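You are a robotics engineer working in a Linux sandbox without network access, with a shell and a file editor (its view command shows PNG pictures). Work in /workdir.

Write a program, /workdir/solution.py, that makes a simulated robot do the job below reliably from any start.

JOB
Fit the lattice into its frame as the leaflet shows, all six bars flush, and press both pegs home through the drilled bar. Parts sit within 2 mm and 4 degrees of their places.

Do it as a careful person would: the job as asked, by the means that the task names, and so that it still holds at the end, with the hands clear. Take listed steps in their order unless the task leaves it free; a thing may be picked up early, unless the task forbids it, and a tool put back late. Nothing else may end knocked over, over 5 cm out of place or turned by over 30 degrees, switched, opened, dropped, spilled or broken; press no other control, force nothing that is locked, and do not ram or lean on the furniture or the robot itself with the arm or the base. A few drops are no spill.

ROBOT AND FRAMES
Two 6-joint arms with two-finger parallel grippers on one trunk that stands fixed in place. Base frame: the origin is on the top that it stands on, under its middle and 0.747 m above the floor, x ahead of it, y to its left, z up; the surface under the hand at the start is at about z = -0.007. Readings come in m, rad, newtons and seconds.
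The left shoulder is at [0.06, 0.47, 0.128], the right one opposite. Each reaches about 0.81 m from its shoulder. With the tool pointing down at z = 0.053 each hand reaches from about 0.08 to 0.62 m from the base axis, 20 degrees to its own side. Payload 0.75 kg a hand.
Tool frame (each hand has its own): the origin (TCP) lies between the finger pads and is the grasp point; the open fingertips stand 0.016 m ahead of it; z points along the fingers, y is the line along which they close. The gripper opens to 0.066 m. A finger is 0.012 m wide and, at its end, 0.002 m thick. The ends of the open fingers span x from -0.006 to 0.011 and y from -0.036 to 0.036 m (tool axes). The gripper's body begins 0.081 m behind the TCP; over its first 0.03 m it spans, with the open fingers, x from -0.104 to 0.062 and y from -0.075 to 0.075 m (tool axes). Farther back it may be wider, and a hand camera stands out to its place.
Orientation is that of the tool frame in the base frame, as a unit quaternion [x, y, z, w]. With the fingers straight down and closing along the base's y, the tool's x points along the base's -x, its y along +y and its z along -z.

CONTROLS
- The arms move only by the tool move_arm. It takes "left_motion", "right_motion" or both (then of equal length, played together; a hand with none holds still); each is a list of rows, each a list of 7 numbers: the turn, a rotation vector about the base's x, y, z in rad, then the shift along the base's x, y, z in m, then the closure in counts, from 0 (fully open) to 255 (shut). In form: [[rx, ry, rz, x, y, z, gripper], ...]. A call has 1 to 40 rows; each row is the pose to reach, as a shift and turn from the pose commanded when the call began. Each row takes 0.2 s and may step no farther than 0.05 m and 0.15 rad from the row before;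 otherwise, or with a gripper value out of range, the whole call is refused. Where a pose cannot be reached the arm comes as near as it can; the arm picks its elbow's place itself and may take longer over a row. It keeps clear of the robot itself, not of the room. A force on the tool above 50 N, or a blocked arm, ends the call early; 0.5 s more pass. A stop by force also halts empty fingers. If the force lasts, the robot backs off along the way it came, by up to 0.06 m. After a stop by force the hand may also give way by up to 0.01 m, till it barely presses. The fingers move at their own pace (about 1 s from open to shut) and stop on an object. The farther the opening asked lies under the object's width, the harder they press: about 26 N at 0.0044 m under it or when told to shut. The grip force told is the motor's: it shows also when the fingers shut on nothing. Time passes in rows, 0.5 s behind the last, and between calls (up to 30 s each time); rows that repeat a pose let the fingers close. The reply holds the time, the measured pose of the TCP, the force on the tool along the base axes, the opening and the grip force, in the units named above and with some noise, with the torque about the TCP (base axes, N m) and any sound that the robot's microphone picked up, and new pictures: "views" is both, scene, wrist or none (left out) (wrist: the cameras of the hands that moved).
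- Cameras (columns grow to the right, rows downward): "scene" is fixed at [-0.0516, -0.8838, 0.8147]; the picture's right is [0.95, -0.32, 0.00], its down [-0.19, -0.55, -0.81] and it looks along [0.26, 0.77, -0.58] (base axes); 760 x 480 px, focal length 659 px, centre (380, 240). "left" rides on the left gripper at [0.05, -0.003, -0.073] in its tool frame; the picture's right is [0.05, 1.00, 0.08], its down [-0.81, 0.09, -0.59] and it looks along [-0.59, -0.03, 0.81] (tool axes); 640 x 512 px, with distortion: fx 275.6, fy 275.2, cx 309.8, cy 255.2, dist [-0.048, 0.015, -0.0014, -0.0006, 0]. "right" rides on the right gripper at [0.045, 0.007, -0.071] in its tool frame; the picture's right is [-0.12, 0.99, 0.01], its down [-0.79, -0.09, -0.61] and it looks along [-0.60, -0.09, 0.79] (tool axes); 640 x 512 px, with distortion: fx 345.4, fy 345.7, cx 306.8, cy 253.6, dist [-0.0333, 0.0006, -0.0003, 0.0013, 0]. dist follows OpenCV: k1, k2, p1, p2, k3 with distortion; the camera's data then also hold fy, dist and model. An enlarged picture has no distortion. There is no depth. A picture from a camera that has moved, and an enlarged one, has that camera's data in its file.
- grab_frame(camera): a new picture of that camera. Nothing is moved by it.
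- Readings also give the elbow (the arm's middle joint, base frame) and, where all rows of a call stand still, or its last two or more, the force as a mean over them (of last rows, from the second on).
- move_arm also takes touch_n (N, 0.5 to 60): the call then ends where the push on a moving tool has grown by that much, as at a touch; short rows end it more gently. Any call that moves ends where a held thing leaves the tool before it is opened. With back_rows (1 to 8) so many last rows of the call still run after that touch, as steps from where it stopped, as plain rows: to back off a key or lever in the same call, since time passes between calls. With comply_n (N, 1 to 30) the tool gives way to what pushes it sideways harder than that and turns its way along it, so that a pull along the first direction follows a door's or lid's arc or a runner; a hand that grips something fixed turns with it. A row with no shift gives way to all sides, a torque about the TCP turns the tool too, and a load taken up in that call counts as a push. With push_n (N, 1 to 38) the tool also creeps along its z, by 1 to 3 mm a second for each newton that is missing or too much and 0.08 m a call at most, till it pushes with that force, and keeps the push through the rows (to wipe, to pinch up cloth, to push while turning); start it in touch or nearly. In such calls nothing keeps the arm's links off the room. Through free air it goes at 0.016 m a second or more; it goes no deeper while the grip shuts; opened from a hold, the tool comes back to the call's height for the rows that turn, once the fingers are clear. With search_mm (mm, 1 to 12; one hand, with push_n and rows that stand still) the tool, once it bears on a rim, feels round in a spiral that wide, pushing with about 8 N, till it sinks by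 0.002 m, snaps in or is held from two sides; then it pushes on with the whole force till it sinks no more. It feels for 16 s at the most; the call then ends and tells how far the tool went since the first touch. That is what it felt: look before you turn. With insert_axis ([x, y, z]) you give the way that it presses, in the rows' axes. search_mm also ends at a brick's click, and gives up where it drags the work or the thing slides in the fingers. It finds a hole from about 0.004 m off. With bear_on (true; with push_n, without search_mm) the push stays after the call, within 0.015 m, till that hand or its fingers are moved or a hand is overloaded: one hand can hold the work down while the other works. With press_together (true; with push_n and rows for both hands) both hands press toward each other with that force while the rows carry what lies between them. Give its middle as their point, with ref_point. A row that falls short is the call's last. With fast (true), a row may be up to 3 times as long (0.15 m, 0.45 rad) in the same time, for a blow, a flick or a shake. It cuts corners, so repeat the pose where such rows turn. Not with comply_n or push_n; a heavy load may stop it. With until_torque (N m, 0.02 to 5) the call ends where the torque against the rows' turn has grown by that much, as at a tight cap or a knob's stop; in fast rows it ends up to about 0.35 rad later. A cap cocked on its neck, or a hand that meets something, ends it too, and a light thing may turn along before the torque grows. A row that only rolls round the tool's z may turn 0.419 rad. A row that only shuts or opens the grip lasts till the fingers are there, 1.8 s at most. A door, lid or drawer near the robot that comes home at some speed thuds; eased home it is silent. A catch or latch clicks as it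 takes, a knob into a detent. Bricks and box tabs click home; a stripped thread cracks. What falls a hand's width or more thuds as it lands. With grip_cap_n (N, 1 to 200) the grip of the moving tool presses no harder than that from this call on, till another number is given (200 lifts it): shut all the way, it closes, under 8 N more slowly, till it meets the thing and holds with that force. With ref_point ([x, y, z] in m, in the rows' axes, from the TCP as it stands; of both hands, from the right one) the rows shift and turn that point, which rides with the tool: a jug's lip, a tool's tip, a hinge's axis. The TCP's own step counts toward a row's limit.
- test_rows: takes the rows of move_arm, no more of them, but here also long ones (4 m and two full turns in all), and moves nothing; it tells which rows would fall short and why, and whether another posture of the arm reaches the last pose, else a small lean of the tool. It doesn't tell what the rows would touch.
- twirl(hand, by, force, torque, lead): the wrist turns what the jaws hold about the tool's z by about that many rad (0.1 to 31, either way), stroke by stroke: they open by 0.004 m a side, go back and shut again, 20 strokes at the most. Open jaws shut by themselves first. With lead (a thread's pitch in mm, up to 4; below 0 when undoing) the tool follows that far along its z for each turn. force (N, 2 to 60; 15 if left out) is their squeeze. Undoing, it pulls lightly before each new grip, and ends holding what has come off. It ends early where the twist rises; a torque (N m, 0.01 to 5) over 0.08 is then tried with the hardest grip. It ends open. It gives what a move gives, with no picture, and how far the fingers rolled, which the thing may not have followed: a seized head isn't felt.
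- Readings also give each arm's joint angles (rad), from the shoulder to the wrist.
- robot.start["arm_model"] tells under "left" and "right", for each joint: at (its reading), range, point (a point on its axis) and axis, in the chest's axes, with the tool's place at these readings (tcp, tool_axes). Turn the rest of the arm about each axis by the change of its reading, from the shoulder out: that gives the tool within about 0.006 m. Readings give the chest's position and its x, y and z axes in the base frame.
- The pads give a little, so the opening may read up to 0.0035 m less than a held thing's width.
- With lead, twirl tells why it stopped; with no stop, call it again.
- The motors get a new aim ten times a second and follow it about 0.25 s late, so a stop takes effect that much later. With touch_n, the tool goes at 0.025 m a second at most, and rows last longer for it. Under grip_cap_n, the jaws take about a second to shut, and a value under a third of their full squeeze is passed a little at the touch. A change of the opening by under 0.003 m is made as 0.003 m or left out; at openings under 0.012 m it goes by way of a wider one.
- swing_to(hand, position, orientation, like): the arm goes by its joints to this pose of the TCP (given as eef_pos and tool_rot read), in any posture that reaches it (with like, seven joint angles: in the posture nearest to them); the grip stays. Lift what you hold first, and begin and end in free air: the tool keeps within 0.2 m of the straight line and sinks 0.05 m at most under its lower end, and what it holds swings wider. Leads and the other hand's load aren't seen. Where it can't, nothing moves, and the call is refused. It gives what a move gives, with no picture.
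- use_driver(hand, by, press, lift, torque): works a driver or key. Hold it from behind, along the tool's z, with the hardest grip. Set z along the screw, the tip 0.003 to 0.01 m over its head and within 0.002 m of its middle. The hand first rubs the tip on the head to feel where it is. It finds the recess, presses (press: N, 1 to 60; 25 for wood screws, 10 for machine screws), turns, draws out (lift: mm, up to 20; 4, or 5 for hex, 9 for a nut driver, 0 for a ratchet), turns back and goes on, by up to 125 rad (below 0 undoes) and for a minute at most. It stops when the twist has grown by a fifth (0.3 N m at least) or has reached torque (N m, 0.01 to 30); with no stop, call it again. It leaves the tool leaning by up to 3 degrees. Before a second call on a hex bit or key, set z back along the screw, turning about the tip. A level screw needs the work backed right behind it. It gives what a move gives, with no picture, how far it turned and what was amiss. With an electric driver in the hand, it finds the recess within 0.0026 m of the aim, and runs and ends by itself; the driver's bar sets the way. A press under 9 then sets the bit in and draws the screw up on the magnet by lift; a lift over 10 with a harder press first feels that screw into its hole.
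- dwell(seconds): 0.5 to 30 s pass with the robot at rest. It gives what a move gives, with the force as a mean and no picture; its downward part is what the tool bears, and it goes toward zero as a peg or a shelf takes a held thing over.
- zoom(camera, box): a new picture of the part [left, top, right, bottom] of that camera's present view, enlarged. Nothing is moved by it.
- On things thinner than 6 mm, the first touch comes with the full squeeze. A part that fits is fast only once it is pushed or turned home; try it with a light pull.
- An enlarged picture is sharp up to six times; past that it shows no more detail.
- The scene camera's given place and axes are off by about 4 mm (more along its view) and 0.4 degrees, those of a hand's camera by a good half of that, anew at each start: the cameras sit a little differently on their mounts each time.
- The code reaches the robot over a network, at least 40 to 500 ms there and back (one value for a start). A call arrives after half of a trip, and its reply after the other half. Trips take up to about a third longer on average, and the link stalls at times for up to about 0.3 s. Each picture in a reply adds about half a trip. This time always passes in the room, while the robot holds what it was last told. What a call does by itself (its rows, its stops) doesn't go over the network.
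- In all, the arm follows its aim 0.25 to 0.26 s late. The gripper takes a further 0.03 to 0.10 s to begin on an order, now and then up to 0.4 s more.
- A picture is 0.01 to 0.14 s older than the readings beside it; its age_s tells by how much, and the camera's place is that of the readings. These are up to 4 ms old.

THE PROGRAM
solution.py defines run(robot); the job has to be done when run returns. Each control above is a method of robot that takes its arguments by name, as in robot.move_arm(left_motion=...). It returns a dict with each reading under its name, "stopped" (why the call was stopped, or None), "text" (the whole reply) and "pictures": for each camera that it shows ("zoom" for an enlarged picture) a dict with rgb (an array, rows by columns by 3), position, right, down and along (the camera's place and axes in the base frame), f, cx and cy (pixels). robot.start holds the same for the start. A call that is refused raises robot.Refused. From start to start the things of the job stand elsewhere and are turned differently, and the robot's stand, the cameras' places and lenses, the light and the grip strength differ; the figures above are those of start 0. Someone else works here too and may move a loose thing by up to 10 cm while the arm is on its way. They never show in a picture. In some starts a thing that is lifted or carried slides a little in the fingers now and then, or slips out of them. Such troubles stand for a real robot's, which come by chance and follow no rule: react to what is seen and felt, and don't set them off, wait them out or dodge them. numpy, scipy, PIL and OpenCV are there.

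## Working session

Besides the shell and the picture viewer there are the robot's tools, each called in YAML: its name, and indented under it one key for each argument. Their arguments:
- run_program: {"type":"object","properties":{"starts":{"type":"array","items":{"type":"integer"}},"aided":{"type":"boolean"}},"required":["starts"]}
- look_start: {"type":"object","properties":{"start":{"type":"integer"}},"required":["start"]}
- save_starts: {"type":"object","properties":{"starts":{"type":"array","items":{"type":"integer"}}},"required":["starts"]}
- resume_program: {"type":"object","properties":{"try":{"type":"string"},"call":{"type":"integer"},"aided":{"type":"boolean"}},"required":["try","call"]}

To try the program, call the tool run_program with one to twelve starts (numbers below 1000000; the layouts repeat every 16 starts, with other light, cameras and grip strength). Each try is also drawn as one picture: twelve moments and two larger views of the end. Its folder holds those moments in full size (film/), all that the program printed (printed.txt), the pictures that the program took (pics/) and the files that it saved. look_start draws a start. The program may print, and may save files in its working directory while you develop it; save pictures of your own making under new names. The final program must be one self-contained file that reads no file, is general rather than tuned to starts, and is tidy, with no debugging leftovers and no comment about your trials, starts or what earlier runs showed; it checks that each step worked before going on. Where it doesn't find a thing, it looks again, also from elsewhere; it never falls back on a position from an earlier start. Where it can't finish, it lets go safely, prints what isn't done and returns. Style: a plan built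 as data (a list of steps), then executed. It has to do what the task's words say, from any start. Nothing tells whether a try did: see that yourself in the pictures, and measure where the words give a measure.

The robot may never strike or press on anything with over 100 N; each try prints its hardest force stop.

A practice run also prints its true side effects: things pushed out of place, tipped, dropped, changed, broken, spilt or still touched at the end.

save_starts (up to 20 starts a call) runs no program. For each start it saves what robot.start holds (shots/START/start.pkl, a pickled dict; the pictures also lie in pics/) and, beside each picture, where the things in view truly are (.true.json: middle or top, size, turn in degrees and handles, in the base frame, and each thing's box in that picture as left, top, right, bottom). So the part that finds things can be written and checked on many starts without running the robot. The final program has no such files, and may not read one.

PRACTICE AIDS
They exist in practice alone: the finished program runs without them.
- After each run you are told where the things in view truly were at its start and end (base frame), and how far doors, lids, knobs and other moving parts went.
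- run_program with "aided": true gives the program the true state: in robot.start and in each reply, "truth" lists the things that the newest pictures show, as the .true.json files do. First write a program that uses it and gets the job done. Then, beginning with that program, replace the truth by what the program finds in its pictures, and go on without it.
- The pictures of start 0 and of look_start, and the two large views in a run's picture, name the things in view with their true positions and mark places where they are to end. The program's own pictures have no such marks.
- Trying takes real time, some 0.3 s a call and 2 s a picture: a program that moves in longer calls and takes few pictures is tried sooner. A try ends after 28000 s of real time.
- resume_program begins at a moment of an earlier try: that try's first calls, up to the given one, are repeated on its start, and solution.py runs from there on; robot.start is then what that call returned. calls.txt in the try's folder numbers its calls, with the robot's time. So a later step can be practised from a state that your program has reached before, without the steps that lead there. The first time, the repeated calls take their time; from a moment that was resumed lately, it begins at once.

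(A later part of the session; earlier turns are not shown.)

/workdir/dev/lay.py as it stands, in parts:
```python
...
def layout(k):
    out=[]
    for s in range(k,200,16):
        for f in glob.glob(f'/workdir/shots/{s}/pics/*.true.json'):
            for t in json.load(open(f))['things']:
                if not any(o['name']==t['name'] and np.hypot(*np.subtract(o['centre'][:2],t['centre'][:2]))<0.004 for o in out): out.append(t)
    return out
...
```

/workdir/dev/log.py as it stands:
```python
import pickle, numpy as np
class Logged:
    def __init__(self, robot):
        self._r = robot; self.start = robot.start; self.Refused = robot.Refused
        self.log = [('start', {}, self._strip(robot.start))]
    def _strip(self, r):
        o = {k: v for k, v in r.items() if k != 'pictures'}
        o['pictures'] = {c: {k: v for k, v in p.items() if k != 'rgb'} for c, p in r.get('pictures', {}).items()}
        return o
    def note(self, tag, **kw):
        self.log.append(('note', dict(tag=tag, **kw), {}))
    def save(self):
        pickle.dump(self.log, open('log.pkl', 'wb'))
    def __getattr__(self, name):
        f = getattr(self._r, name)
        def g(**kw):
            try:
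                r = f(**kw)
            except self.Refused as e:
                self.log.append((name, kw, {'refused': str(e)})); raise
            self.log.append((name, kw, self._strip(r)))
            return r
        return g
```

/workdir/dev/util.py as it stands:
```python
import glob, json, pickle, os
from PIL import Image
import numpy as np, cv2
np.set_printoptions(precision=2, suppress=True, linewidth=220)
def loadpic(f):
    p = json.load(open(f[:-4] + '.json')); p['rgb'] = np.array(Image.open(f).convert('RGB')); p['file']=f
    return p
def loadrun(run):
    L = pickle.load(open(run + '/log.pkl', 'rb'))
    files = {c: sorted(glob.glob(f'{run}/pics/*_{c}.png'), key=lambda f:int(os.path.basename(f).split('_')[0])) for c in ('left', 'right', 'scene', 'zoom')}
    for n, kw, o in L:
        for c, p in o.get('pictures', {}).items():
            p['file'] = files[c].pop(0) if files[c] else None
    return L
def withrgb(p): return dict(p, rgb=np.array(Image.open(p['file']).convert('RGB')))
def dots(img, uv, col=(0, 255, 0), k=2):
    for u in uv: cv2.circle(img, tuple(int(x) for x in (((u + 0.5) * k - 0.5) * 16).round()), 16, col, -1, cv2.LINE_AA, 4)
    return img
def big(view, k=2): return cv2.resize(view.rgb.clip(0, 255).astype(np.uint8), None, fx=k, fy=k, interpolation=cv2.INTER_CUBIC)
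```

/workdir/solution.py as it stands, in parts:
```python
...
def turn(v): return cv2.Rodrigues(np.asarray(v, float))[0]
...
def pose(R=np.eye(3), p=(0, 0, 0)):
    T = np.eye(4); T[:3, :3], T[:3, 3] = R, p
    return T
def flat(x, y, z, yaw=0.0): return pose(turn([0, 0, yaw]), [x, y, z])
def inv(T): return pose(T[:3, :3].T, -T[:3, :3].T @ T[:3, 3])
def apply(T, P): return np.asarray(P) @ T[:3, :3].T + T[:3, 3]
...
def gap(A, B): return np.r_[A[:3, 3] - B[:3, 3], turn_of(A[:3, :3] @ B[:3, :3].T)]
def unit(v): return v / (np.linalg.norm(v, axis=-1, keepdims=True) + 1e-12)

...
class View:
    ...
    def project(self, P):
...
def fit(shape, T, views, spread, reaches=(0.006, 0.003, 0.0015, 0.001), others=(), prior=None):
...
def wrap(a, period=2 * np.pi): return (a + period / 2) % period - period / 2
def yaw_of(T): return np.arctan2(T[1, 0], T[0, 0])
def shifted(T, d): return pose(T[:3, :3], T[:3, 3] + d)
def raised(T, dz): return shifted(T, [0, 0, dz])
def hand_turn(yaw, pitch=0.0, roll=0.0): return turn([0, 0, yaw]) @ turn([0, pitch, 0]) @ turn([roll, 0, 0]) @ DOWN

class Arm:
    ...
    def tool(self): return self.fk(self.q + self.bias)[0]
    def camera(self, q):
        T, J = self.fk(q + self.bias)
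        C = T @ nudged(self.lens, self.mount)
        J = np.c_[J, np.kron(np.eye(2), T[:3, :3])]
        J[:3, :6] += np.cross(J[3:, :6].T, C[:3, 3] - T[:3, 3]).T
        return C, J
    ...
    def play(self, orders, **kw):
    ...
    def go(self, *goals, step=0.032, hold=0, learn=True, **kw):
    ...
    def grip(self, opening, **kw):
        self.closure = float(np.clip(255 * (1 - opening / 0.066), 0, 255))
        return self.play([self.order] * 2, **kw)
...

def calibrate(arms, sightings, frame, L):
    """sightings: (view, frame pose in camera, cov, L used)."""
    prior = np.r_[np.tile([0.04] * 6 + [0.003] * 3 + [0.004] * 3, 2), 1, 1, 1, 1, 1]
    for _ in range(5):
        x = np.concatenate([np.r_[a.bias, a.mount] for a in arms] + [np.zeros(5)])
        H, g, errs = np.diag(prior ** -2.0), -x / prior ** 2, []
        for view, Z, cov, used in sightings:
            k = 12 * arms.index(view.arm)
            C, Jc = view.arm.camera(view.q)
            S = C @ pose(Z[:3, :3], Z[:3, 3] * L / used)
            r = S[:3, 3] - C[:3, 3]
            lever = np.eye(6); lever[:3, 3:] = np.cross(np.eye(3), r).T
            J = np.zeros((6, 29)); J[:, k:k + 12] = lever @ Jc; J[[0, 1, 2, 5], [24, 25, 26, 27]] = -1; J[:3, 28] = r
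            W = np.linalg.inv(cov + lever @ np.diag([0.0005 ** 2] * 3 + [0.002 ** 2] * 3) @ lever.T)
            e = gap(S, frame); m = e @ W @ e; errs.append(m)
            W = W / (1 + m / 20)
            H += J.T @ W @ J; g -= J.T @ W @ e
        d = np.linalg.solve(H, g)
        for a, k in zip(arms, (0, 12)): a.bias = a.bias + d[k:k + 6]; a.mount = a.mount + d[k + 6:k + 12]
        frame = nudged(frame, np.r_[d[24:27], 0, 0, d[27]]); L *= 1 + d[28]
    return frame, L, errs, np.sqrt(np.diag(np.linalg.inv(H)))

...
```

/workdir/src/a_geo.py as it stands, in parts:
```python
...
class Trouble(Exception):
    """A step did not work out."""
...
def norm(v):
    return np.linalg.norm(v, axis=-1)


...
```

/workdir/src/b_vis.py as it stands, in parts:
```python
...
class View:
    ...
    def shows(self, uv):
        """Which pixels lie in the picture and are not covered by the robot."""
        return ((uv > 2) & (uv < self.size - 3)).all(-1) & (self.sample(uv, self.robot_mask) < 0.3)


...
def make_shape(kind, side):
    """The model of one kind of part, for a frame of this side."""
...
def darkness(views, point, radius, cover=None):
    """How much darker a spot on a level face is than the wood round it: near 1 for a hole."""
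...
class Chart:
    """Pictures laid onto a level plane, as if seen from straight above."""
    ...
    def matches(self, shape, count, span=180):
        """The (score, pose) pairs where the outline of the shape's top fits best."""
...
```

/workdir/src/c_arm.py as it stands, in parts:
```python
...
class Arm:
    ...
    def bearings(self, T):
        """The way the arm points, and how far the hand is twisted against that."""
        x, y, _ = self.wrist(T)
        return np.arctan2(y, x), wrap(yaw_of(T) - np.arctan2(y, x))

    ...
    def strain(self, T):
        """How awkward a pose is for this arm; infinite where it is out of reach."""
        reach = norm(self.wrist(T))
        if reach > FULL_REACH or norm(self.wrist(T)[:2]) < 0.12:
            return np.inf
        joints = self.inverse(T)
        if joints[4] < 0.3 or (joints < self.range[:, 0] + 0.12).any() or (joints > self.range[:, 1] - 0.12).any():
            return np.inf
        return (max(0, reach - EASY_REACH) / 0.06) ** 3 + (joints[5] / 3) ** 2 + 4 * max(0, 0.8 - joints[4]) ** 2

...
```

```bash
cd /workdir/src && cat > d_bench.py <<'E'


# ---------------------------------------------------------------- what is where

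ON_TABLE = (0.005, 0.004, 0.003, 0.005, 0.005, 0.03)
ANYHOW = (0.02, 0.02, 0.02, 0.06, 0.06, 0.06)
Part = namedtuple('Part', 'kind pose')
Place = namedtuple('Place', 'kind line')


class Assembly:
    """Shapes that move as one: (shape, pose within the whole) pairs."""

    def __init__(self, members):
        self.members = members

    def edges(self, T, view):
        return [np.concatenate(x) for x in zip(*[shape.edges(T @ at, view) for shape, at in self.members])]

    def hides(self, T, view, points):
        return np.any([shape.hides(T @ at, view, points) for shape, at in self.members], axis=0)


def spot_frame(view):
    """The frame in a picture from an uncalibrated camera: a fit for a frame of side 1, scaled to 0.24."""
    chart = Chart([view], 0.017, (-0.02, -0.38), (0.58, 0.42))
    found = [chart.matches(make_shape('frame', side), 1, span=90)[0] for side in np.arange(0.2, 0.275, 0.012)]
    found.sort(key=lambda match: -match[0])
    return max((fit(make_shape('frame', 0.24), T, [view], ANYHOW, reach=0.008) for _, T in found[:2]),
               key=lambda f: f.support)


class Bench:
    """The frame (its x axis through the two holes), the places filled so far, and the loose parts."""

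    def __init__(self, frame, side, views):
        self.side, self.height = side, HEIGHT * side
        self.shapes = {kind: make_shape(kind, side) for kind in ('frame', 'pale', 'brown', 'drilled', 'block', 'peg')}
        self.filled, self.loose, self.block = [], [], []
        floors = [[x * side, 0, (HEIGHT / 2 - UPPER_CUT) * side] for x in (-HOLE_AT, HOLE_AT)]
        ways = [frame, frame @ flat(0, 0, 0, np.pi / 2)]
        holes = [sum(darkness(views, p, PEG_RADIUS * side, (self.shapes['frame'], T)) for p in apply(T, floors))
                 for T in ways]
        say('holes', np.round(holes, 2))
        if abs(holes[0] - holes[1]) < 0.2:
            raise Trouble("the frame's holes are not seen")
        self.frame = ways[np.argmax(holes)]

    def seat(self, place):
        """Where the part of a place belongs, within the frame."""
        if place.kind == 'peg':
            return flat(place.line * HOLE_AT * self.side, 0, (PEG_LENGTH - HEIGHT) / 2 * self.side)
        return flat(0, 0, 0, np.pi / 2 * (place.kind == 'pale')) @ flat(0, place.line * SPACING * self.side, 0)

    def panel(self):
        bars = [(self.shapes[p.kind], self.seat(p)) for p in self.filled if p.kind != 'peg']
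        return Assembly([(self.shapes['frame'], np.eye(4))] + bars)

    def surroundings(self, T):
        """What may cover a part that lies at T."""
        near = [p for p in self.loose if p.kind != 'peg' and 0.015 < norm(gap(p.pose, T)[:3]) < self.side]
        return [(self.panel(), self.frame)] + self.block + [(self.shapes[p.kind], p.pose) for p in near]

    def follow_frame(self, view, held=()):
        """Measures the frame anew, as it slides a little whenever something is pressed into it."""
        panel = self.panel()
        found = fit(panel, self.frame, [view], (0.004, 0.004, 0.003, 0.004, 0.004, 0.02),
                    [(panel, self.frame), *held], reach=0.008)
        say('frame', found, self.frame)
        if found.support < 0.5 or found.count < 20:
            raise Trouble('the frame is not where it was')
        self.frame = found.pose

    def refit(self, shape, T, views, others=()):
        """The best fit of a part in the two views that show it best."""
        def remoteness(view):
            return norm(view.pose[:3, 3] - T[:3, 3]) - view.shows(view.project(apply(T, shape.rim[0]))).mean()
        return max((fit(shape, T, [view], ON_TABLE, others) for view in sorted(views, key=remoteness)[:2]),
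                   key=lambda f: f.support * min(1, f.count / 30))

    def has_holes(self, T, views):
        ends = apply(T, [[x * self.side, 0, self.height / 2] for x in (-HOLE_AT, HOLE_AT)])
        return sum(darkness(views, end, PEG_RADIUS * self.side) for end in ends)

    def take_stock(self, views):
        """Finds the loose bars and pegs in pictures of the whole table."""
        top = self.frame[2, 3] + self.height / 2
        chart = Chart(views, top, (-0.1, -0.72), (0.7, 0.78))
        self.loose, self.block = [], []
        taken = []
        for kind in ('pale', 'brown'):
            shape, found = self.shapes[kind], []
            for score, T in chart.matches(shape, 16):
                on_frame = np.abs(apply(inv(self.frame), T[:3, 3])).max() < self.side / 2
                if score > 0.45 and not on_frame and all(norm(gap(T, other)[:3]) > 0.02 for other in taken):
                    refined = self.refit(shape, T, views)
                    found.append((score + refined.support / 2, refined.pose))
            found.sort(key=lambda match: -match[0])
            say(kind, np.round([f[0] for f in found[:5]], 2))
            missing = 3 - sum((p.kind == 'pale') == (kind == 'pale') for p in self.filled if p.kind != 'peg')
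            for rating, T in found[:missing]:
                if rating > 1.0:
                    if kind == 'brown': say('holes', round(self.has_holes(T, views), 2))
                    self.loose.append(Part('drilled' if kind == 'brown' and self.has_holes(T, views) > 0.4 else kind, T))
                    taken.append(T)
        self.find_pegs(chart, views)

    def find_pegs(self, chart, views):
        block, peg, options = self.shapes['block'], self.shapes['peg'], []
        for score, T in chart.matches(block, 6):
            refined = self.refit(block, T, views)
            near = sorted(views, key=lambda view: norm(view.pose[:3, 3] - T[:3, 3]))[:3]
            middle = (PEG_FOOT + PEG_LENGTH / 2 - BLOCK[2] / 2) * self.side
            pegs = [fit(peg, refined.pose @ flat(x * self.side, 0, middle), near, [0.001] * 3 + [0.02] * 3,
                        [(block, refined.pose)], reach=0.002) for x in (-PEG_AT, PEG_AT)]
            options.append((score + refined.support / 2 + max(p.support for p in pegs) / 2, refined.pose, pegs))
        say('block', np.round([o[0] for o in options], 2))
        _, T, pegs = max(options, key=lambda option: option[0])
        say('pegs', np.round([p.support for p in pegs], 2))
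        self.block = [(block, T)]
        self.loose += [Part('peg', p.pose) for p in sorted(pegs, key=lambda p: -p.support) if p.support > 0.4]
E
cat > e_job.py <<'E'


# ---------------------------------------------------------------- the work

CARRY_HEIGHT = 0.066
LEANS = np.radians([0, 8, 16, 23, 30, 36])
HAND_OUTLINE = np.array([[x, s * y, z] for s in (-1, 0, 1) for x, y, z in (
    (0, 0.036, 0.016), (0.035, 0.075, -0.08), (-0.035, 0.075, -0.08), (0, 0.075, -0.08), (0.064, 0.012, -0.07),
    (-0.104, 0.025, -0.1), (-0.104, 0.025, -0.15), (0.035, 0.035, -0.22), (-0.035, 0.035, -0.22))])


class Job:
    """The steps of the job. Each raises Trouble where its check fails."""

    def __init__(self, robot):
        self.arms = [Arm(robot, 'left'), Arm(robot, 'right')]
        self.bench = None
        self.out = list(self.arms)

    # ---- getting about

    def ahead(self):
        """The frame's pose, turned so that its x axis points away from the robot."""
        return flat(*self.bench.frame[:3, 3], wrap(yaw_of(self.bench.frame), np.pi / 2))

    def crowding(self, T):
        """A cost for the hand coming near the mast, or the leaflet that leans behind the frame."""
        points = apply(T, HAND_OUTLINE)
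        x, y, z = points.T
        room = np.hypot(x + 0.25 * np.maximum(z - 0.08, 0), y) - np.interp(z, (0.05, 0.12), (0.05, 0.025))
        x, y, z = apply(inv(self.ahead()), points).T
        leaflet = np.maximum.reduce([self.bench.side / 2 + 0.04 + 0.45 * z - x, np.abs(y) - 0.3, z - 0.27])
        return (max(0, 0.04 - min(room.min(), leaflet.min())) / 0.015) ** 2

    def travel(self, arm, goal, look=False):
        """Takes the hand to a goal, high over the parts and crossing on the robot's side."""
        here = arm.tool
        z = max(0.12, min(here[2, 3], goal[2, 3]))
        way = [shifted(here, -here[:3, 2] * (z - here[2, 3]))] if here[2, 3] < z - 0.01 else []
        if abs(goal[1, 3] - here[1, 3]) > 0.15 and goal[0, 3] > max(here[0, 3], 0.25) + 0.05:
            way.append(pose(goal[:3, :3], [max(here[0, 3], 0.25), goal[1, 3], max(z, goal[2, 3])]))
        return arm.go(*way, goal, look=look)

    def engage(self, arm):
        """Parks every arm but this one."""
        for other in self.out:
            if other is not arm:
                self.travel(other, pose(hand_turn(-0.5 * other.sign), [0.26, 0.44 * other.sign, 0.24]))
        self.out = [arm] if arm else []

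    def viewpoint(self, arm, target, distance, yaw):
        """A comfortable pose from which the camera looks down on the target."""
        def option(lean):
            x, y, _ = unit((target - arm.shoulder) * [1, 1, 0])
            R = turn(np.array([y, -x, 0]) * lean) @ hand_turn(yaw, -0.35)
            return pose(R, target - R @ apply(arm.lens, distance * unit(np.array([0, -0.15, 1]))))
        return option(min(np.arange(0.1, 0.8, 0.05), key=lambda lean: arm.strain(option(lean)) + 3 * lean))

    def look_at_frame(self, arm):
        self.engage(arm)
        arm.jaws = FULL_OPENING
        return self.travel(arm, self.viewpoint(arm, self.bench.frame[:3, 3], 0.29, -arm.sign * 1.4), look=True)

    # ---- looking

    def scan(self, arm):
        """Pictures of this arm's half of the table, from the outside inward."""
        self.engage(arm)
        arm.jaws = FULL_OPENING
        return [self.travel(arm, pose(hand_turn(-arm.sign * np.pi / 2, lean), [0.27, arm.sign * y, 0.3]), look=True)
                for y, lean in ((0.62, 0), (0.48, 0), (0.35, 0), (0.22, 0), (0.13, 0.15))]

    def survey(self):
        """Finds the frame, calibrates both arms on it and finds the parts."""
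        overview, sightings, frame = [], [], None
        for arm in self.arms:
            views = self.scan(arm)
            overview += views
            fits = [(view, spot_frame(view)) for view in views[2:]]
            best = max((found for _, found in fits), key=lambda f: f.support)
            if frame is None and best.support < 0.8:
                raise Trouble('the frame is not seen')
            frame = flat(*best.pose[:2, 3], 0.005, yaw_of(best.pose)) if frame is None else frame
            for yaw, distance in ((2.2, 0.3), (1.5, 0.27), (0.8, 0.34), (0.1, 0.3)):
                view = arm.go(self.viewpoint(arm, frame[:3, 3], distance, -arm.sign * yaw), look=True)
                fits.append((view, spot_frame(view)))
            say('sightings', np.round([f.support for v, f in fits], 2))
            fits = [(view, found) for view, found in fits if found.support > 0.8]
            if len(fits) < 4:
                raise Trouble(f'the {arm.name} camera does not see the frame well')
            for view, found in fits:
                quarters = np.round((yaw_of(frame) - yaw_of(found.pose)) / (np.pi / 2))
                seen = inv(view.pose) @ found.pose @ flat(0, 0, 0, quarters * np.pi / 2)
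                sightings.append((view, pose(seen[:3, :3], seen[:3, 3] / 0.24), found.cov))
        frame, side = calibrate(self.arms, sightings, frame, 0.24)
        close = [view for view, _, _ in sightings]
        for view in overview + close:
            view.pose = view.arm.camera(view.joints)[0]
        say('side', round(side, 4), [(a.bias, a.mount) for a in self.arms], frame)
        self.bench = Bench(frame, side, close)
        self.bench.take_stock(overview)

    # ---- bars

    def bar_hold(self, lean):
        """The tool's pose on a bar: near its middle, but clear of the bar that crosses there."""
        bench = self.bench
        return pose(hand_turn(0, lean), [-0.085 * bench.side - 0.012 * np.sin(lean), 0, bench.height / 2 + 0.001])

    def bar_route(self, A, B):
        """A bar's poses between two places: drawn back from the leaflet, and round the arm's foot."""
        ahead, half = self.ahead(), self.bench.side / 2
        A, B = raised(A, CARRY_HEIGHT), raised(B, CARRY_HEIGHT)
        x, y, _ = A[:3, 3]
        lane = min(x, ahead[0, 3] - 0.01 - max(0, np.tan(yaw_of(ahead)) * (y - ahead[1, 3])))
        by_foot = abs(y) > 0.37
        lane = max(lane, 0.16 + half) if by_foot else lane
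        along = A[:3, 0] / A[0, 0] if abs(A[0, 0]) > 0.8 else np.array([1.0, 0, 0])
        back = shifted(A, along * (lane - x))
        return [A, back] + [shifted(back, [0, np.sign(y) * 0.36 - back[1, 3], 0])] * int(by_foot) + [B]

    def plan_bar(self, T, goal):
        """The easiest way to take a bar from T to the goal: (cost, arm, hold, T, goal), ends chosen."""
        options, ends = [], (np.eye(4), flat(0, 0, 0, np.pi))
        for arm, lean, a, b in itertools.product(self.arms, LEANS, ends, ends):
            hold = self.bar_hold(lean)
            first, last = T @ a @ hold, goal @ b @ hold
            cost = 3 * lean ** 2 + lean + 0.3 * abs(sum(arm.bearings(first)) - sum(arm.bearings(last)))
            cost += max(arm.strain(S @ hold) for S in self.bar_route(T @ a, goal @ b)) + self.crowding(last)
            options.append((cost, arm, hold, T @ a, goal @ b))
        return min(options, key=lambda option: option[0])

    def pick(self, arm, kind, T, hold, measure):
        """Closes in on a part, measuring it on the way, and grips it. Gives the hold as it turned out."""
        width = 2 * self.bench.shapes[kind].half[1]
        self.engage(arm)
        arm.jaws = FULL_OPENING
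        T = measure(T, self.travel(arm, T @ hold @ flat(0, 0, -0.1), look=True))
        arm.jaws = width + 0.014
        T = measure(T, arm.go(T @ hold @ flat(0, 0, -0.035), step=0.015, look=True))
        for distance in (0.018, 0):
            arm.go(T @ hold @ flat(0, 0, -distance), step=0.006)
        say('grasp', gap(arm.tool, T @ hold) * 1e3)
        arm.grip(0)
        if not width - 0.004 < arm.opening < width + 0.003:
            raise Trouble(f'the grip on the {kind} part is {arm.opening * 1000:.0f} mm wide')
        self.bench.loose = [p for p in self.bench.loose if norm(gap(p.pose, T)[:3]) > 0.015]
        x, _, z = apply(inv(T), arm.tool[:3, 3])
        return T, pose(hold[:3, :3], [x, 0, z])

    def pick_bar(self, arm, kind, T, hold):
        def measure(guess, view):
            found = fit(self.bench.shapes[kind], guess, [view], ON_TABLE, self.bench.surroundings(guess), reach=0.006)
            say('bar', found, guess)
            if found.support < 0.6 or found.count < 20:
                raise Trouble(f'the {kind} bar is not where it was')
            return flat(*found.pose[:3, 3], yaw_of(found.pose))
        return self.pick(arm, kind, T, hold, measure)

    def bar_in_hand(self, arm, kind, hold, others=()):
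        """The tool's pose on the held bar, from the arm's latest picture."""
        found = fit(self.bench.shapes[kind], arm.tool @ inv(hold), [arm.view],
                    (0.004, 0.002, 0.002, 0.002, 0.06, 0.01), others, reach=0.006)
        say('held', found, arm.tool @ inv(hold))
        if found.support < 0.5:
            raise Trouble(f'the {kind} bar is not seen in the hand')
        return inv(found.pose) @ arm.tool

    def sink(self, arm, T, lead):
        """Lowers the hand over T, aiming a lead below where it is, till it gets no farther."""
        for _ in range(6):
            before = arm.tool[2, 3]
            arm.go(raised(T, before - lead - T[2, 3]), step=0.003, touching=True)
            if arm.tool[2, 3] > before - 0.001:
                break

    def seat_bar(self, arm, kind, seat, hold):
        """Lowers one end into its notch, slides its shoulder against the rail and lets the other end down."""
        bench, shape, height = self.bench, self.bench.shapes[kind], self.bench.height
        end = -np.sign((bench.frame[:3, 3] - self.origin) @ (bench.frame @ seat)[:3, 0] + 1e-9)
        for attempt in range(6):
            hold = self.bar_in_hand(arm, kind, hold)
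            bench.follow_frame(arm.view, [(shape, arm.tool @ inv(hold))])
            goal = bench.frame @ seat
            slide = end * (0.003 if kind == 'pale' else 0.001 * ((attempt + 1) // 2))
            tip = turn([0, end * 0.05 * (kind == 'pale'), 0])
            for z in (0.016, 0.006):
                arm.go(goal @ pose(tip, [-slide, 0, height + z + 0.004 * (kind == 'pale')]) @ hold, step=0.008)
            say('over', gap(inv(goal) @ arm.tool @ inv(hold), pose(tip, [-slide, 0, height])) * 1e3)
            arm.go(goal @ pose(tip, [-slide, 0, 0.55 * height]) @ hold,
                   goal @ pose(tip, [0.4 * slide, 0, 0.4 * height]) @ hold,
                   goal @ flat(slide, 0, 0.1 * height) @ hold, step=0.002, touching=True)
            self.sink(arm, goal @ flat(slide, 0, 0) @ hold, 0.008)
            arm.play([arm.command] * 2, views='wrist')
            hold = self.bar_in_hand(arm, kind, hold, [(bench.panel(), bench.frame)])
            ends = apply(inv(goal) @ arm.tool @ inv(hold), [[-bench.side / 2, 0, 0], [bench.side / 2, 0, 0]])[:, 2]
            say('ends', ends * 1e3)
            if ends.max() < 0.004:
                return
            end = -end
            arm.go(raised(arm.tool, height), step=0.006, touching=True)
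            arm.go(raised(goal, CARRY_HEIGHT) @ hold, step=0.012, look=True)
        raise Trouble(f'the {kind} bar does not go in')

    def let_go(self, arm):
        arm.go(raised(arm.tool, 0.0005), touching=True)
        arm.grip(arm.opening + 0.011)
        arm.go(arm.tool @ flat(0, 0, -0.04), step=0.01)

    def fit_bar(self, place):
        bench = self.bench
        parts = [p for p in bench.loose if p.kind == place.kind]
        if not parts:
            raise Trouble(f'no {place.kind} bar is seen')
        part = max(parts, key=lambda p: p.pose[1, 3])
        cost, arm, hold, T, goal = self.plan_bar(part.pose, bench.frame @ bench.seat(place))
        say('plan', arm.name, round(cost, 2), np.degrees(np.arccos(-hold[2, 2])).round(), np.degrees([yaw_of(T), yaw_of(goal)]))
        if cost == np.inf:
            raise Trouble('out of reach')
        T, hold = self.pick_bar(arm, place.kind, T, hold)
        arm.go(raised(T, 0.03) @ hold, step=0.01)
        arm.go(*[S @ hold for S in self.bar_route(T, goal)], step=0.02, look=True)
        self.seat_bar(arm, place.kind, inv(bench.frame) @ goal, hold)
        self.let_go(arm)
        bench.filled.append(place)
        view = self.look_at_frame(arm)
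        bench.follow_frame(view)
        found = fit(bench.shapes[place.kind], bench.frame @ bench.seat(place), [view], (0.002, 0.0003, 0.005, 0.002, 0.05, 0.002),
                    [(bench.panel(), bench.frame)])
        say('CHECK', found, bench.frame @ bench.seat(place))

    def bar_places(self):
        places = [Place('pale', k) for k in (-1, 0, 1)] + [Place('brown', k) for k in (-1, 1)] + [Place('drilled', 0)]
        return sorted(places, key=lambda p: (('pale', 'brown', 'drilled').index(p.kind), -(self.bench.frame @ self.bench.seat(p))[1, 3]))


def run(robot):
    job = Job(robot)
    job.engage(None)
    job.survey()
    job.origin = job.bench.frame[:3, 3]
    for place in job.bar_places():
        job.fit_bar(place)
    job.engage(None)
E
cat > /workdir/dev/wrap.py <<'E'

import traceback
_LOG = None
def say(tag, *a):
    if _LOG is not None:
        _LOG.note(tag, args=[tuple(x) if isinstance(x, Fit) else x for x in a])
    f = lambda x: np.array2string(np.asarray(x, float), precision=2 if np.abs(x).max() < 2 else 1, suppress_small=True, max_line_width=200, separator=',').replace(' ', '') if isinstance(x, np.ndarray) and x.size else str(x)
    if a and isinstance(a[0], Fit):
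        d = gap(inv(a[1]) @ a[0].pose, np.eye(4)) * 1e3
        s = '%.2f/%d %s' % (a[0].support, a[0].count, f(d.round(1)))
    elif tag == 'side': s = str(a[0])
    else: s = ' '.join(f(x) for x in a)
    line = '%d %s %s' % (sum(n != 'note' for n, _, _ in _LOG.log) - 1 if _LOG else 0, tag, s)
    if _LOG is None: print(line)
    else: open('trace.txt', 'a').write(line + '\n')
_run = run
def run(robot):
    global _LOG
    _LOG = Logged(robot)
    try:
        _run(_LOG)
    except Exception:
        print(traceback.format_exc()[-500:])
    finally:
        _LOG.save()
E
cat > /workdir/dev/build.sh <<'E'
cd /workdir; cat src/[a-z]_*.py $1 dev/log.py dev/wrap.py > solution.py; python3 -m py_compile solution.py
E
cat > /workdir/dev/env.py <<'E'
import sys,time,glob; sys.path.insert(0,'/workdir/dev')
exec(''.join(open(f).read() for f in sorted(glob.glob('/workdir/src/[a-z]_*.py'))+['/workdir/dev/log.py','/workdir/dev/wrap.py']))
from util import *; from mont import mont; from lay import layout
class Fake: pass
def load(run):
    Lg=loadrun(run); r=Fake(); r.start=dict(Lg[0][2]); r.start['pictures']={c:withrgb(p) for c,p in r.start['pictures'].items()}
    job=Job(r); arms=job.arms; V=[]; k=0
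    for n,kw,o in Lg[1:]:
        if n=='note' and kw['tag']=='side':
            for a,(b,m) in zip(arms,kw['args'][1]): a.bias,a.mount=b,m
            job.L,job.FT=kw['args'][0],kw['args'][2]
    for n,kw,o in Lg[1:]:
        k+=n!='note'
        if n=='note' and V: V[-1].notes.append(kw)
        for a in arms:
            if a.name in o.get('pictures',{}):
                o=dict(o,pictures={a.name:withrgb(o['pictures'][a.name])}); a.note(o); V.append(a.view); a.view.call=k; a.view.tool=a.tool; a.view.notes=[]
    job.log=Lg
    return job,V
def loadcal(s,n='009'):
    job,V=load(f'runs/{n}_start{s}'); FT,L,c=pickle.load(open(f'runs/{n}_start{s}/cal.pkl','rb'))
    for a,(b,m) in zip(job.arms,c): a.bias,a.mount=b,m
    for v in V: v.pose=v.arm.camera(v.joints)[0]
    return job,V,FT,L
def overlay(v,items,k=2):
    im=big(v,k)
    for (sh,T),col in zip(items,[(0,255,0),(255,0,255),(0,200,255),(255,255,0)]*5): dots(im,v.project(sh.edges(T,v)[0]).clip(-999,2000),col,k)
    return im
E
cat > /workdir/dev/t5.py <<'E'
from env import *
for s in (0,1,2,3,4,5,6,8):
    job,V,FT,L=loadcal(s); W=V[:5]+V[9:14]; lay=layout(s); t0=time.time()
    job.bench=b=Bench(FT,L,V); b.take_stock(W); t1=time.time()
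    o=[]
    for p in b.loose:
        t=min(lay,key=lambda t:np.hypot(*(p.pose[:2,3]-t['centre'][:2]))); o.append(p.kind in t['name'])
    pl=[]
    for place in job.bar_places():
        part=max([p for p in b.loose if p.kind==place.kind],key=lambda p:p.pose[1,3]); b.loose=[p for p in b.loose if p is not part]
        cost,arm,hold,T,goal=job.plan_bar(part.pose,b.frame@b.seat(place))
        pl.append('%s %.1f %d %d>%d'%(arm.name[0],cost,*np.degrees([np.arccos(-hold[2,2]),yaw_of(T),yaw_of(goal)]).round()))
    print('==',s,sum(o),len(o),'%.1f %.1f'%(t1-t0,time.time()-t1),pl)
E
cd /workdir; python3 dev/t5.py | tr '\n' ' ' | sed 's/ 0 / /g; s/\] holes \[/]\nholes [/g'
```

```text
0 holes [0.05,1.24] pale [1.21,1.19,1.18] brown [1.33,1.24,1.23,0.96,0.96] holes 0.03 holes 0.01 holes 1.17 block [1.61,1.11,0.94,1.07,1.16,1.09] pegs [0.85,0.81] == 8 8 3.7 0.3 ['l 0.4 23>-2', 'r 1.3 16 -2>-2', 'r 0.2 -5>-2', 'l 0.4 -24>-92', 'l 0.6 4>-92', 'r 0.8 8 2>88']
holes [0.04,1.19] pale [1.25,1.23,1.23,0.98,0.94] brown [1.32,1.28,1.27,1.04,0.96] holes 0.01 holes 0.0 holes 1.03 block [1.69,0.94,1.11,0.99,0.83,0.91] pegs [0.91,0.69] == 1 8 8 3.5 0.3 ['l 0.2 10>-5', 'l 0.2 1>-5', 'r 0.3 9>-5', 'r 0.5 7>85', 'r 0.6 -12>85', 'l 0.6 9>-95']
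holes [0.06,1.28] pale [1.25,1.24,1.21,0.98,0.94] brown [1.32,1.31,1.29,1.02,0.98] holes 1.32 holes 0.02 holes 0.01 block [1.69,1.24,1.13,1.14,1.07,1.05] pegs [0.89,0.81] == 2 8 8 3.7 0.3 ['l 0.3 19>18', 'r 0.1 10>18', 'r 0.1 6>18', 'l 0.7 4>-72', 'l 0.8 22>-72', 'r 0.6 14>108']
holes [0.05,1.19] pale [1.19,1.17,1.17,0.92,0.79] brown [1.27,1.2,1.15,0.96] holes 0.02 holes 0.01 holes 1.24 block [1.47,0.77,0.72,0.83,0.9,0.89] pegs [0.63,0.67] == 3 8 8 3.4 0.3 ['l 0.2 15>12', 'r 0.1 13>12', 'r 0.1 12>12', 'l 0.9 8 18>-78', 'r 0.5 9>102', 'l 0.6 6>-78']
holes [0.05,1.2] pale [1.24,1.21,1.2,0.97,0.95] brown [1.3,1.3,1.28,1.,0.99] holes 0.0 holes 0.02 holes 1.38 block [1.68,1.06,0.87,0.91,1.,0.82] pegs [0.85,0.78] == 4 8 8 3.6 0.3 ['l 0.2 7>8', 'r 0.1 9>8', 'r 0.2 25>8', 'l 0.7 10>-82', 'r 0.5 16>98', 'l 0.7 10>-82']
holes [1.21,0.02] pale [1.23,1.22,1.2,0.94,0.81] brown [1.33,1.28,1.25,0.96,0.92] holes 0.01 holes 0.04 holes 1.39 block [1.63,1.08,0.96,0.99,0.91,0.91] pegs [0.71,0.76] == 5 8 8 3.4 0.3 ['l 0.7 17>-105', 'l 1.0 8 -6>-105', 'r 0.5 -3>75', 'l 0.2 -5>-15', 'r 0.2 -13>-15', 'r 0.3 1>-15']
holes [1.25,0.06] pale [1.24,1.23,1.23,0.94,0.91] brown [1.32,1.26,1.25,1.02,1.01] holes 0.02 holes 0.01 holes 1.36 block [1.66,1.2,1.25,1.14,1.2,1.11] pegs [0.91,0.94] == 6 8 8 3.9 0.3 ['l 0.7 20>-87', 'l 0.6 4>-87', 'l 1.2 8 -4>-87', 'l 0.1 4>3', 'r 3.9 36 8>3', 'l inf 0>3']
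holes [0.05,1.11] pale [1.25,1.23,1.23,1.01,0.94] brown [1.35,1.31,1.3] holes 0.01 holes 0.01 holes 1.16 block [1.7,1.08,1.35,0.97,0.78,0.73] pegs [0.94,0.95] == 8 8 8 3.4 0.3 ['l 0.9 16 -33>-18', 'l 2.2 30 -4>-18', 'r 0.2 -18>-18', 'r 0.6 -14>72', 'r 0.5 -10>72', 'l 2.2 23 -6>-108'] 
```

```bash
cd /workdir && ls . src dev runs | head -100 && wc -l src/*.py && cat dev/build.sh dev/wrap.py dev/log.py && cat src/a_geo.py
```

```text
.:
dev
pics
runs
shots
solution.py
src
start0
v

dev:
an1.py
an10.py
an2.py
an3.py
an4.py
an5.py
an6.py
an7.py
an8.py
an9.py
arm.py
build.sh
cal1.py
cal2.py
cal3.py
cal4.py
env.py
exp1.py
exp2.py
exp3.py
exp4.py
exp5.py
exp6.py
expc.py
find.py
kin.py
lay.py
log.py
mont.py
t1.py
t2.py
t3.py
t4.py
t5.py
util.py
vis.py
wrap.py

runs:
002_start7
004_start23
004_start7
005_start23
005_start39
005_start7
006_start7
007_start7
008_start7
009_start0
009_start1
009_start2
009_start3
009_start4
009_start5
009_start6
009_start8

src:
a_geo.py
b_vis.py
c_arm.py
d_bench.py
e_job.py
   88 src/a_geo.py
  268 src/b_vis.py
  182 src/c_arm.py
  121 src/d_bench.py
  244 src/e_job.py
  903 total
cd /workdir; cat src/[a-z]_*.py $1 dev/log.py dev/wrap.py > solution.py; python3 -m py_compile solution.py

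import traceback
_LOG = None
def say(tag, *a):
    if _LOG is not None:
        _LOG.note(tag, args=[tuple(x) if isinstance(x, Fit) else x for x in a])
    f = lambda x: np.array2string(np.asarray(x, float), precision=2 if np.abs(x).max() < 2 else 1, suppress_small=True, max_line_width=200, separator=',').replace(' ', '') if isinstance(x, np.ndarray) and x.size else str(x)
    if a and isinstance(a[0], Fit):
        d = gap(inv(a[1]) @ a[0].pose, np.eye(4)) * 1e3
        s = '%.2f/%d %s' % (a[0].support, a[0].count, f(d.round(1)))
    elif tag == 'side': s = str(a[0])
    else: s = ' '.join(f(x) for x in a)
    line = '%d %s %s' % (sum(n != 'note' for n, _, _ in _LOG.log) - 1 if _LOG else 0, tag, s)
    if _LOG is None: print(line)
    else: open('trace.txt', 'a').write(line + '\n')
_run = run
def run(robot):
    global _LOG
    _LOG = Logged(robot)
    try:
        _run(_LOG)
    except Exception:
        print(traceback.format_exc()[-500:])
    finally:
        _LOG.save()
import pickle, numpy as np
class Logged:
    def __init__(self, robot):
        self._r = robot; self.start = robot.start; self.Refused = robot.Refused
        self.log = [('start', {}, self._strip(robot.start))]
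    def _strip(self, r):
        o = {k: v for k, v in r.items() if k != 'pictures'}
        o['pictures'] = {c: {k: v for k, v in p.items() if k != 'rgb'} for c, p in r.get('pictures', {}).items()}
        return o
    def note(self, tag, **kw):
        self.log.append(('note', dict(tag=tag, **kw), {}))
    def save(self):
        pickle.dump(self.log, open('log.pkl', 'wb'))
    def __getattr__(self, name):
        f = getattr(self._r, name)
        def g(**kw):
            try:
                r = f(**kw)
            except self.Refused as e:
                self.log.append((name, kw, {'refused': str(e)})); raise
            self.log.append((name, kw, self._strip(r)))
            return r
        return g
"""Fits a six-bar lattice into its frame and pegs it.

The hand cameras map the table and calibrate both arms against the frame. Every part is then
measured from close by, picked, measured again in the hand, seated and checked in a picture.
"""
import itertools
from collections import namedtuple

import cv2
import numpy as np
from scipy.spatial.transform import Rotation

# Proportions of the kit, as fractions of the frame's side. The side itself is measured.
WIDTH, HEIGHT, RAIL, SPACING, NOTCH, LAP = 0.0634, 0.0975, 0.0761, 0.229, 0.0652, 0.0768
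UPPER_CUT, LOWER_CUT = 0.0483, 0.0499
HOLE_AT, PEG_RADIUS, PEG_LENGTH = 0.462, 0.016, 0.144
BLOCK, PEG_AT, PEG_FOOT = (0.339, 0.153, 0.085), 0.085, 0.0425


class Trouble(Exception):
    """A step did not work out."""


# ---------------------------------------------------------------- poses (4 x 4 matrices)

def turn(vector):
    return cv2.Rodrigues(np.asarray(vector, float))[0]


def turn_of(R):
    return Rotation.from_matrix(R).as_rotvec()


def pose(R, p=(0, 0, 0)):
    T = np.eye(4)
    T[:3, :3], T[:3, 3] = R, p
    return T


def flat(x, y, z, yaw=0.0):
    return pose(turn([0, 0, yaw]), [x, y, z])


def inv(T):
    return pose(T[:3, :3].T, -T[:3, :3].T @ T[:3, 3])


def apply(T, points):
    return np.asarray(points) @ T[:3, :3].T + T[:3, 3]


def shifted(T, shift):
    return pose(T[:3, :3], T[:3, 3] + shift)


def raised(T, dz):
    return shifted(T, [0, 0, dz])


def nudged(T, step):
    """T after a shift step[:3] and a turn step[3:] about its own origin, both in base axes."""
    return pose(turn(step[3:]) @ T[:3, :3], T[:3, 3] + step[:3])


def gap(A, B):
    """The step that nudges B to A."""
    return np.r_[A[:3, 3] - B[:3, 3], turn_of(A[:3, :3] @ B[:3, :3].T)]


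def yaw_of(T):
    return np.arctan2(-T[0, 1], T[1, 1])


def wrap(angle, period=2 * np.pi):
    return (angle + period / 2) % period - period / 2


def norm(v):
    return np.linalg.norm(v, axis=-1)


def unit(v):
    return v / (norm(v)[..., None] + 1e-12)


def hand_turn(yaw, lean=0.0):
    """A hand that points down, its camera looking along yaw, its fingers swung that way by lean."""
    return turn([0, 0, yaw]) @ turn([0, -lean, 0]) @ np.diag([-1.0, 1.0, -1.0])
```

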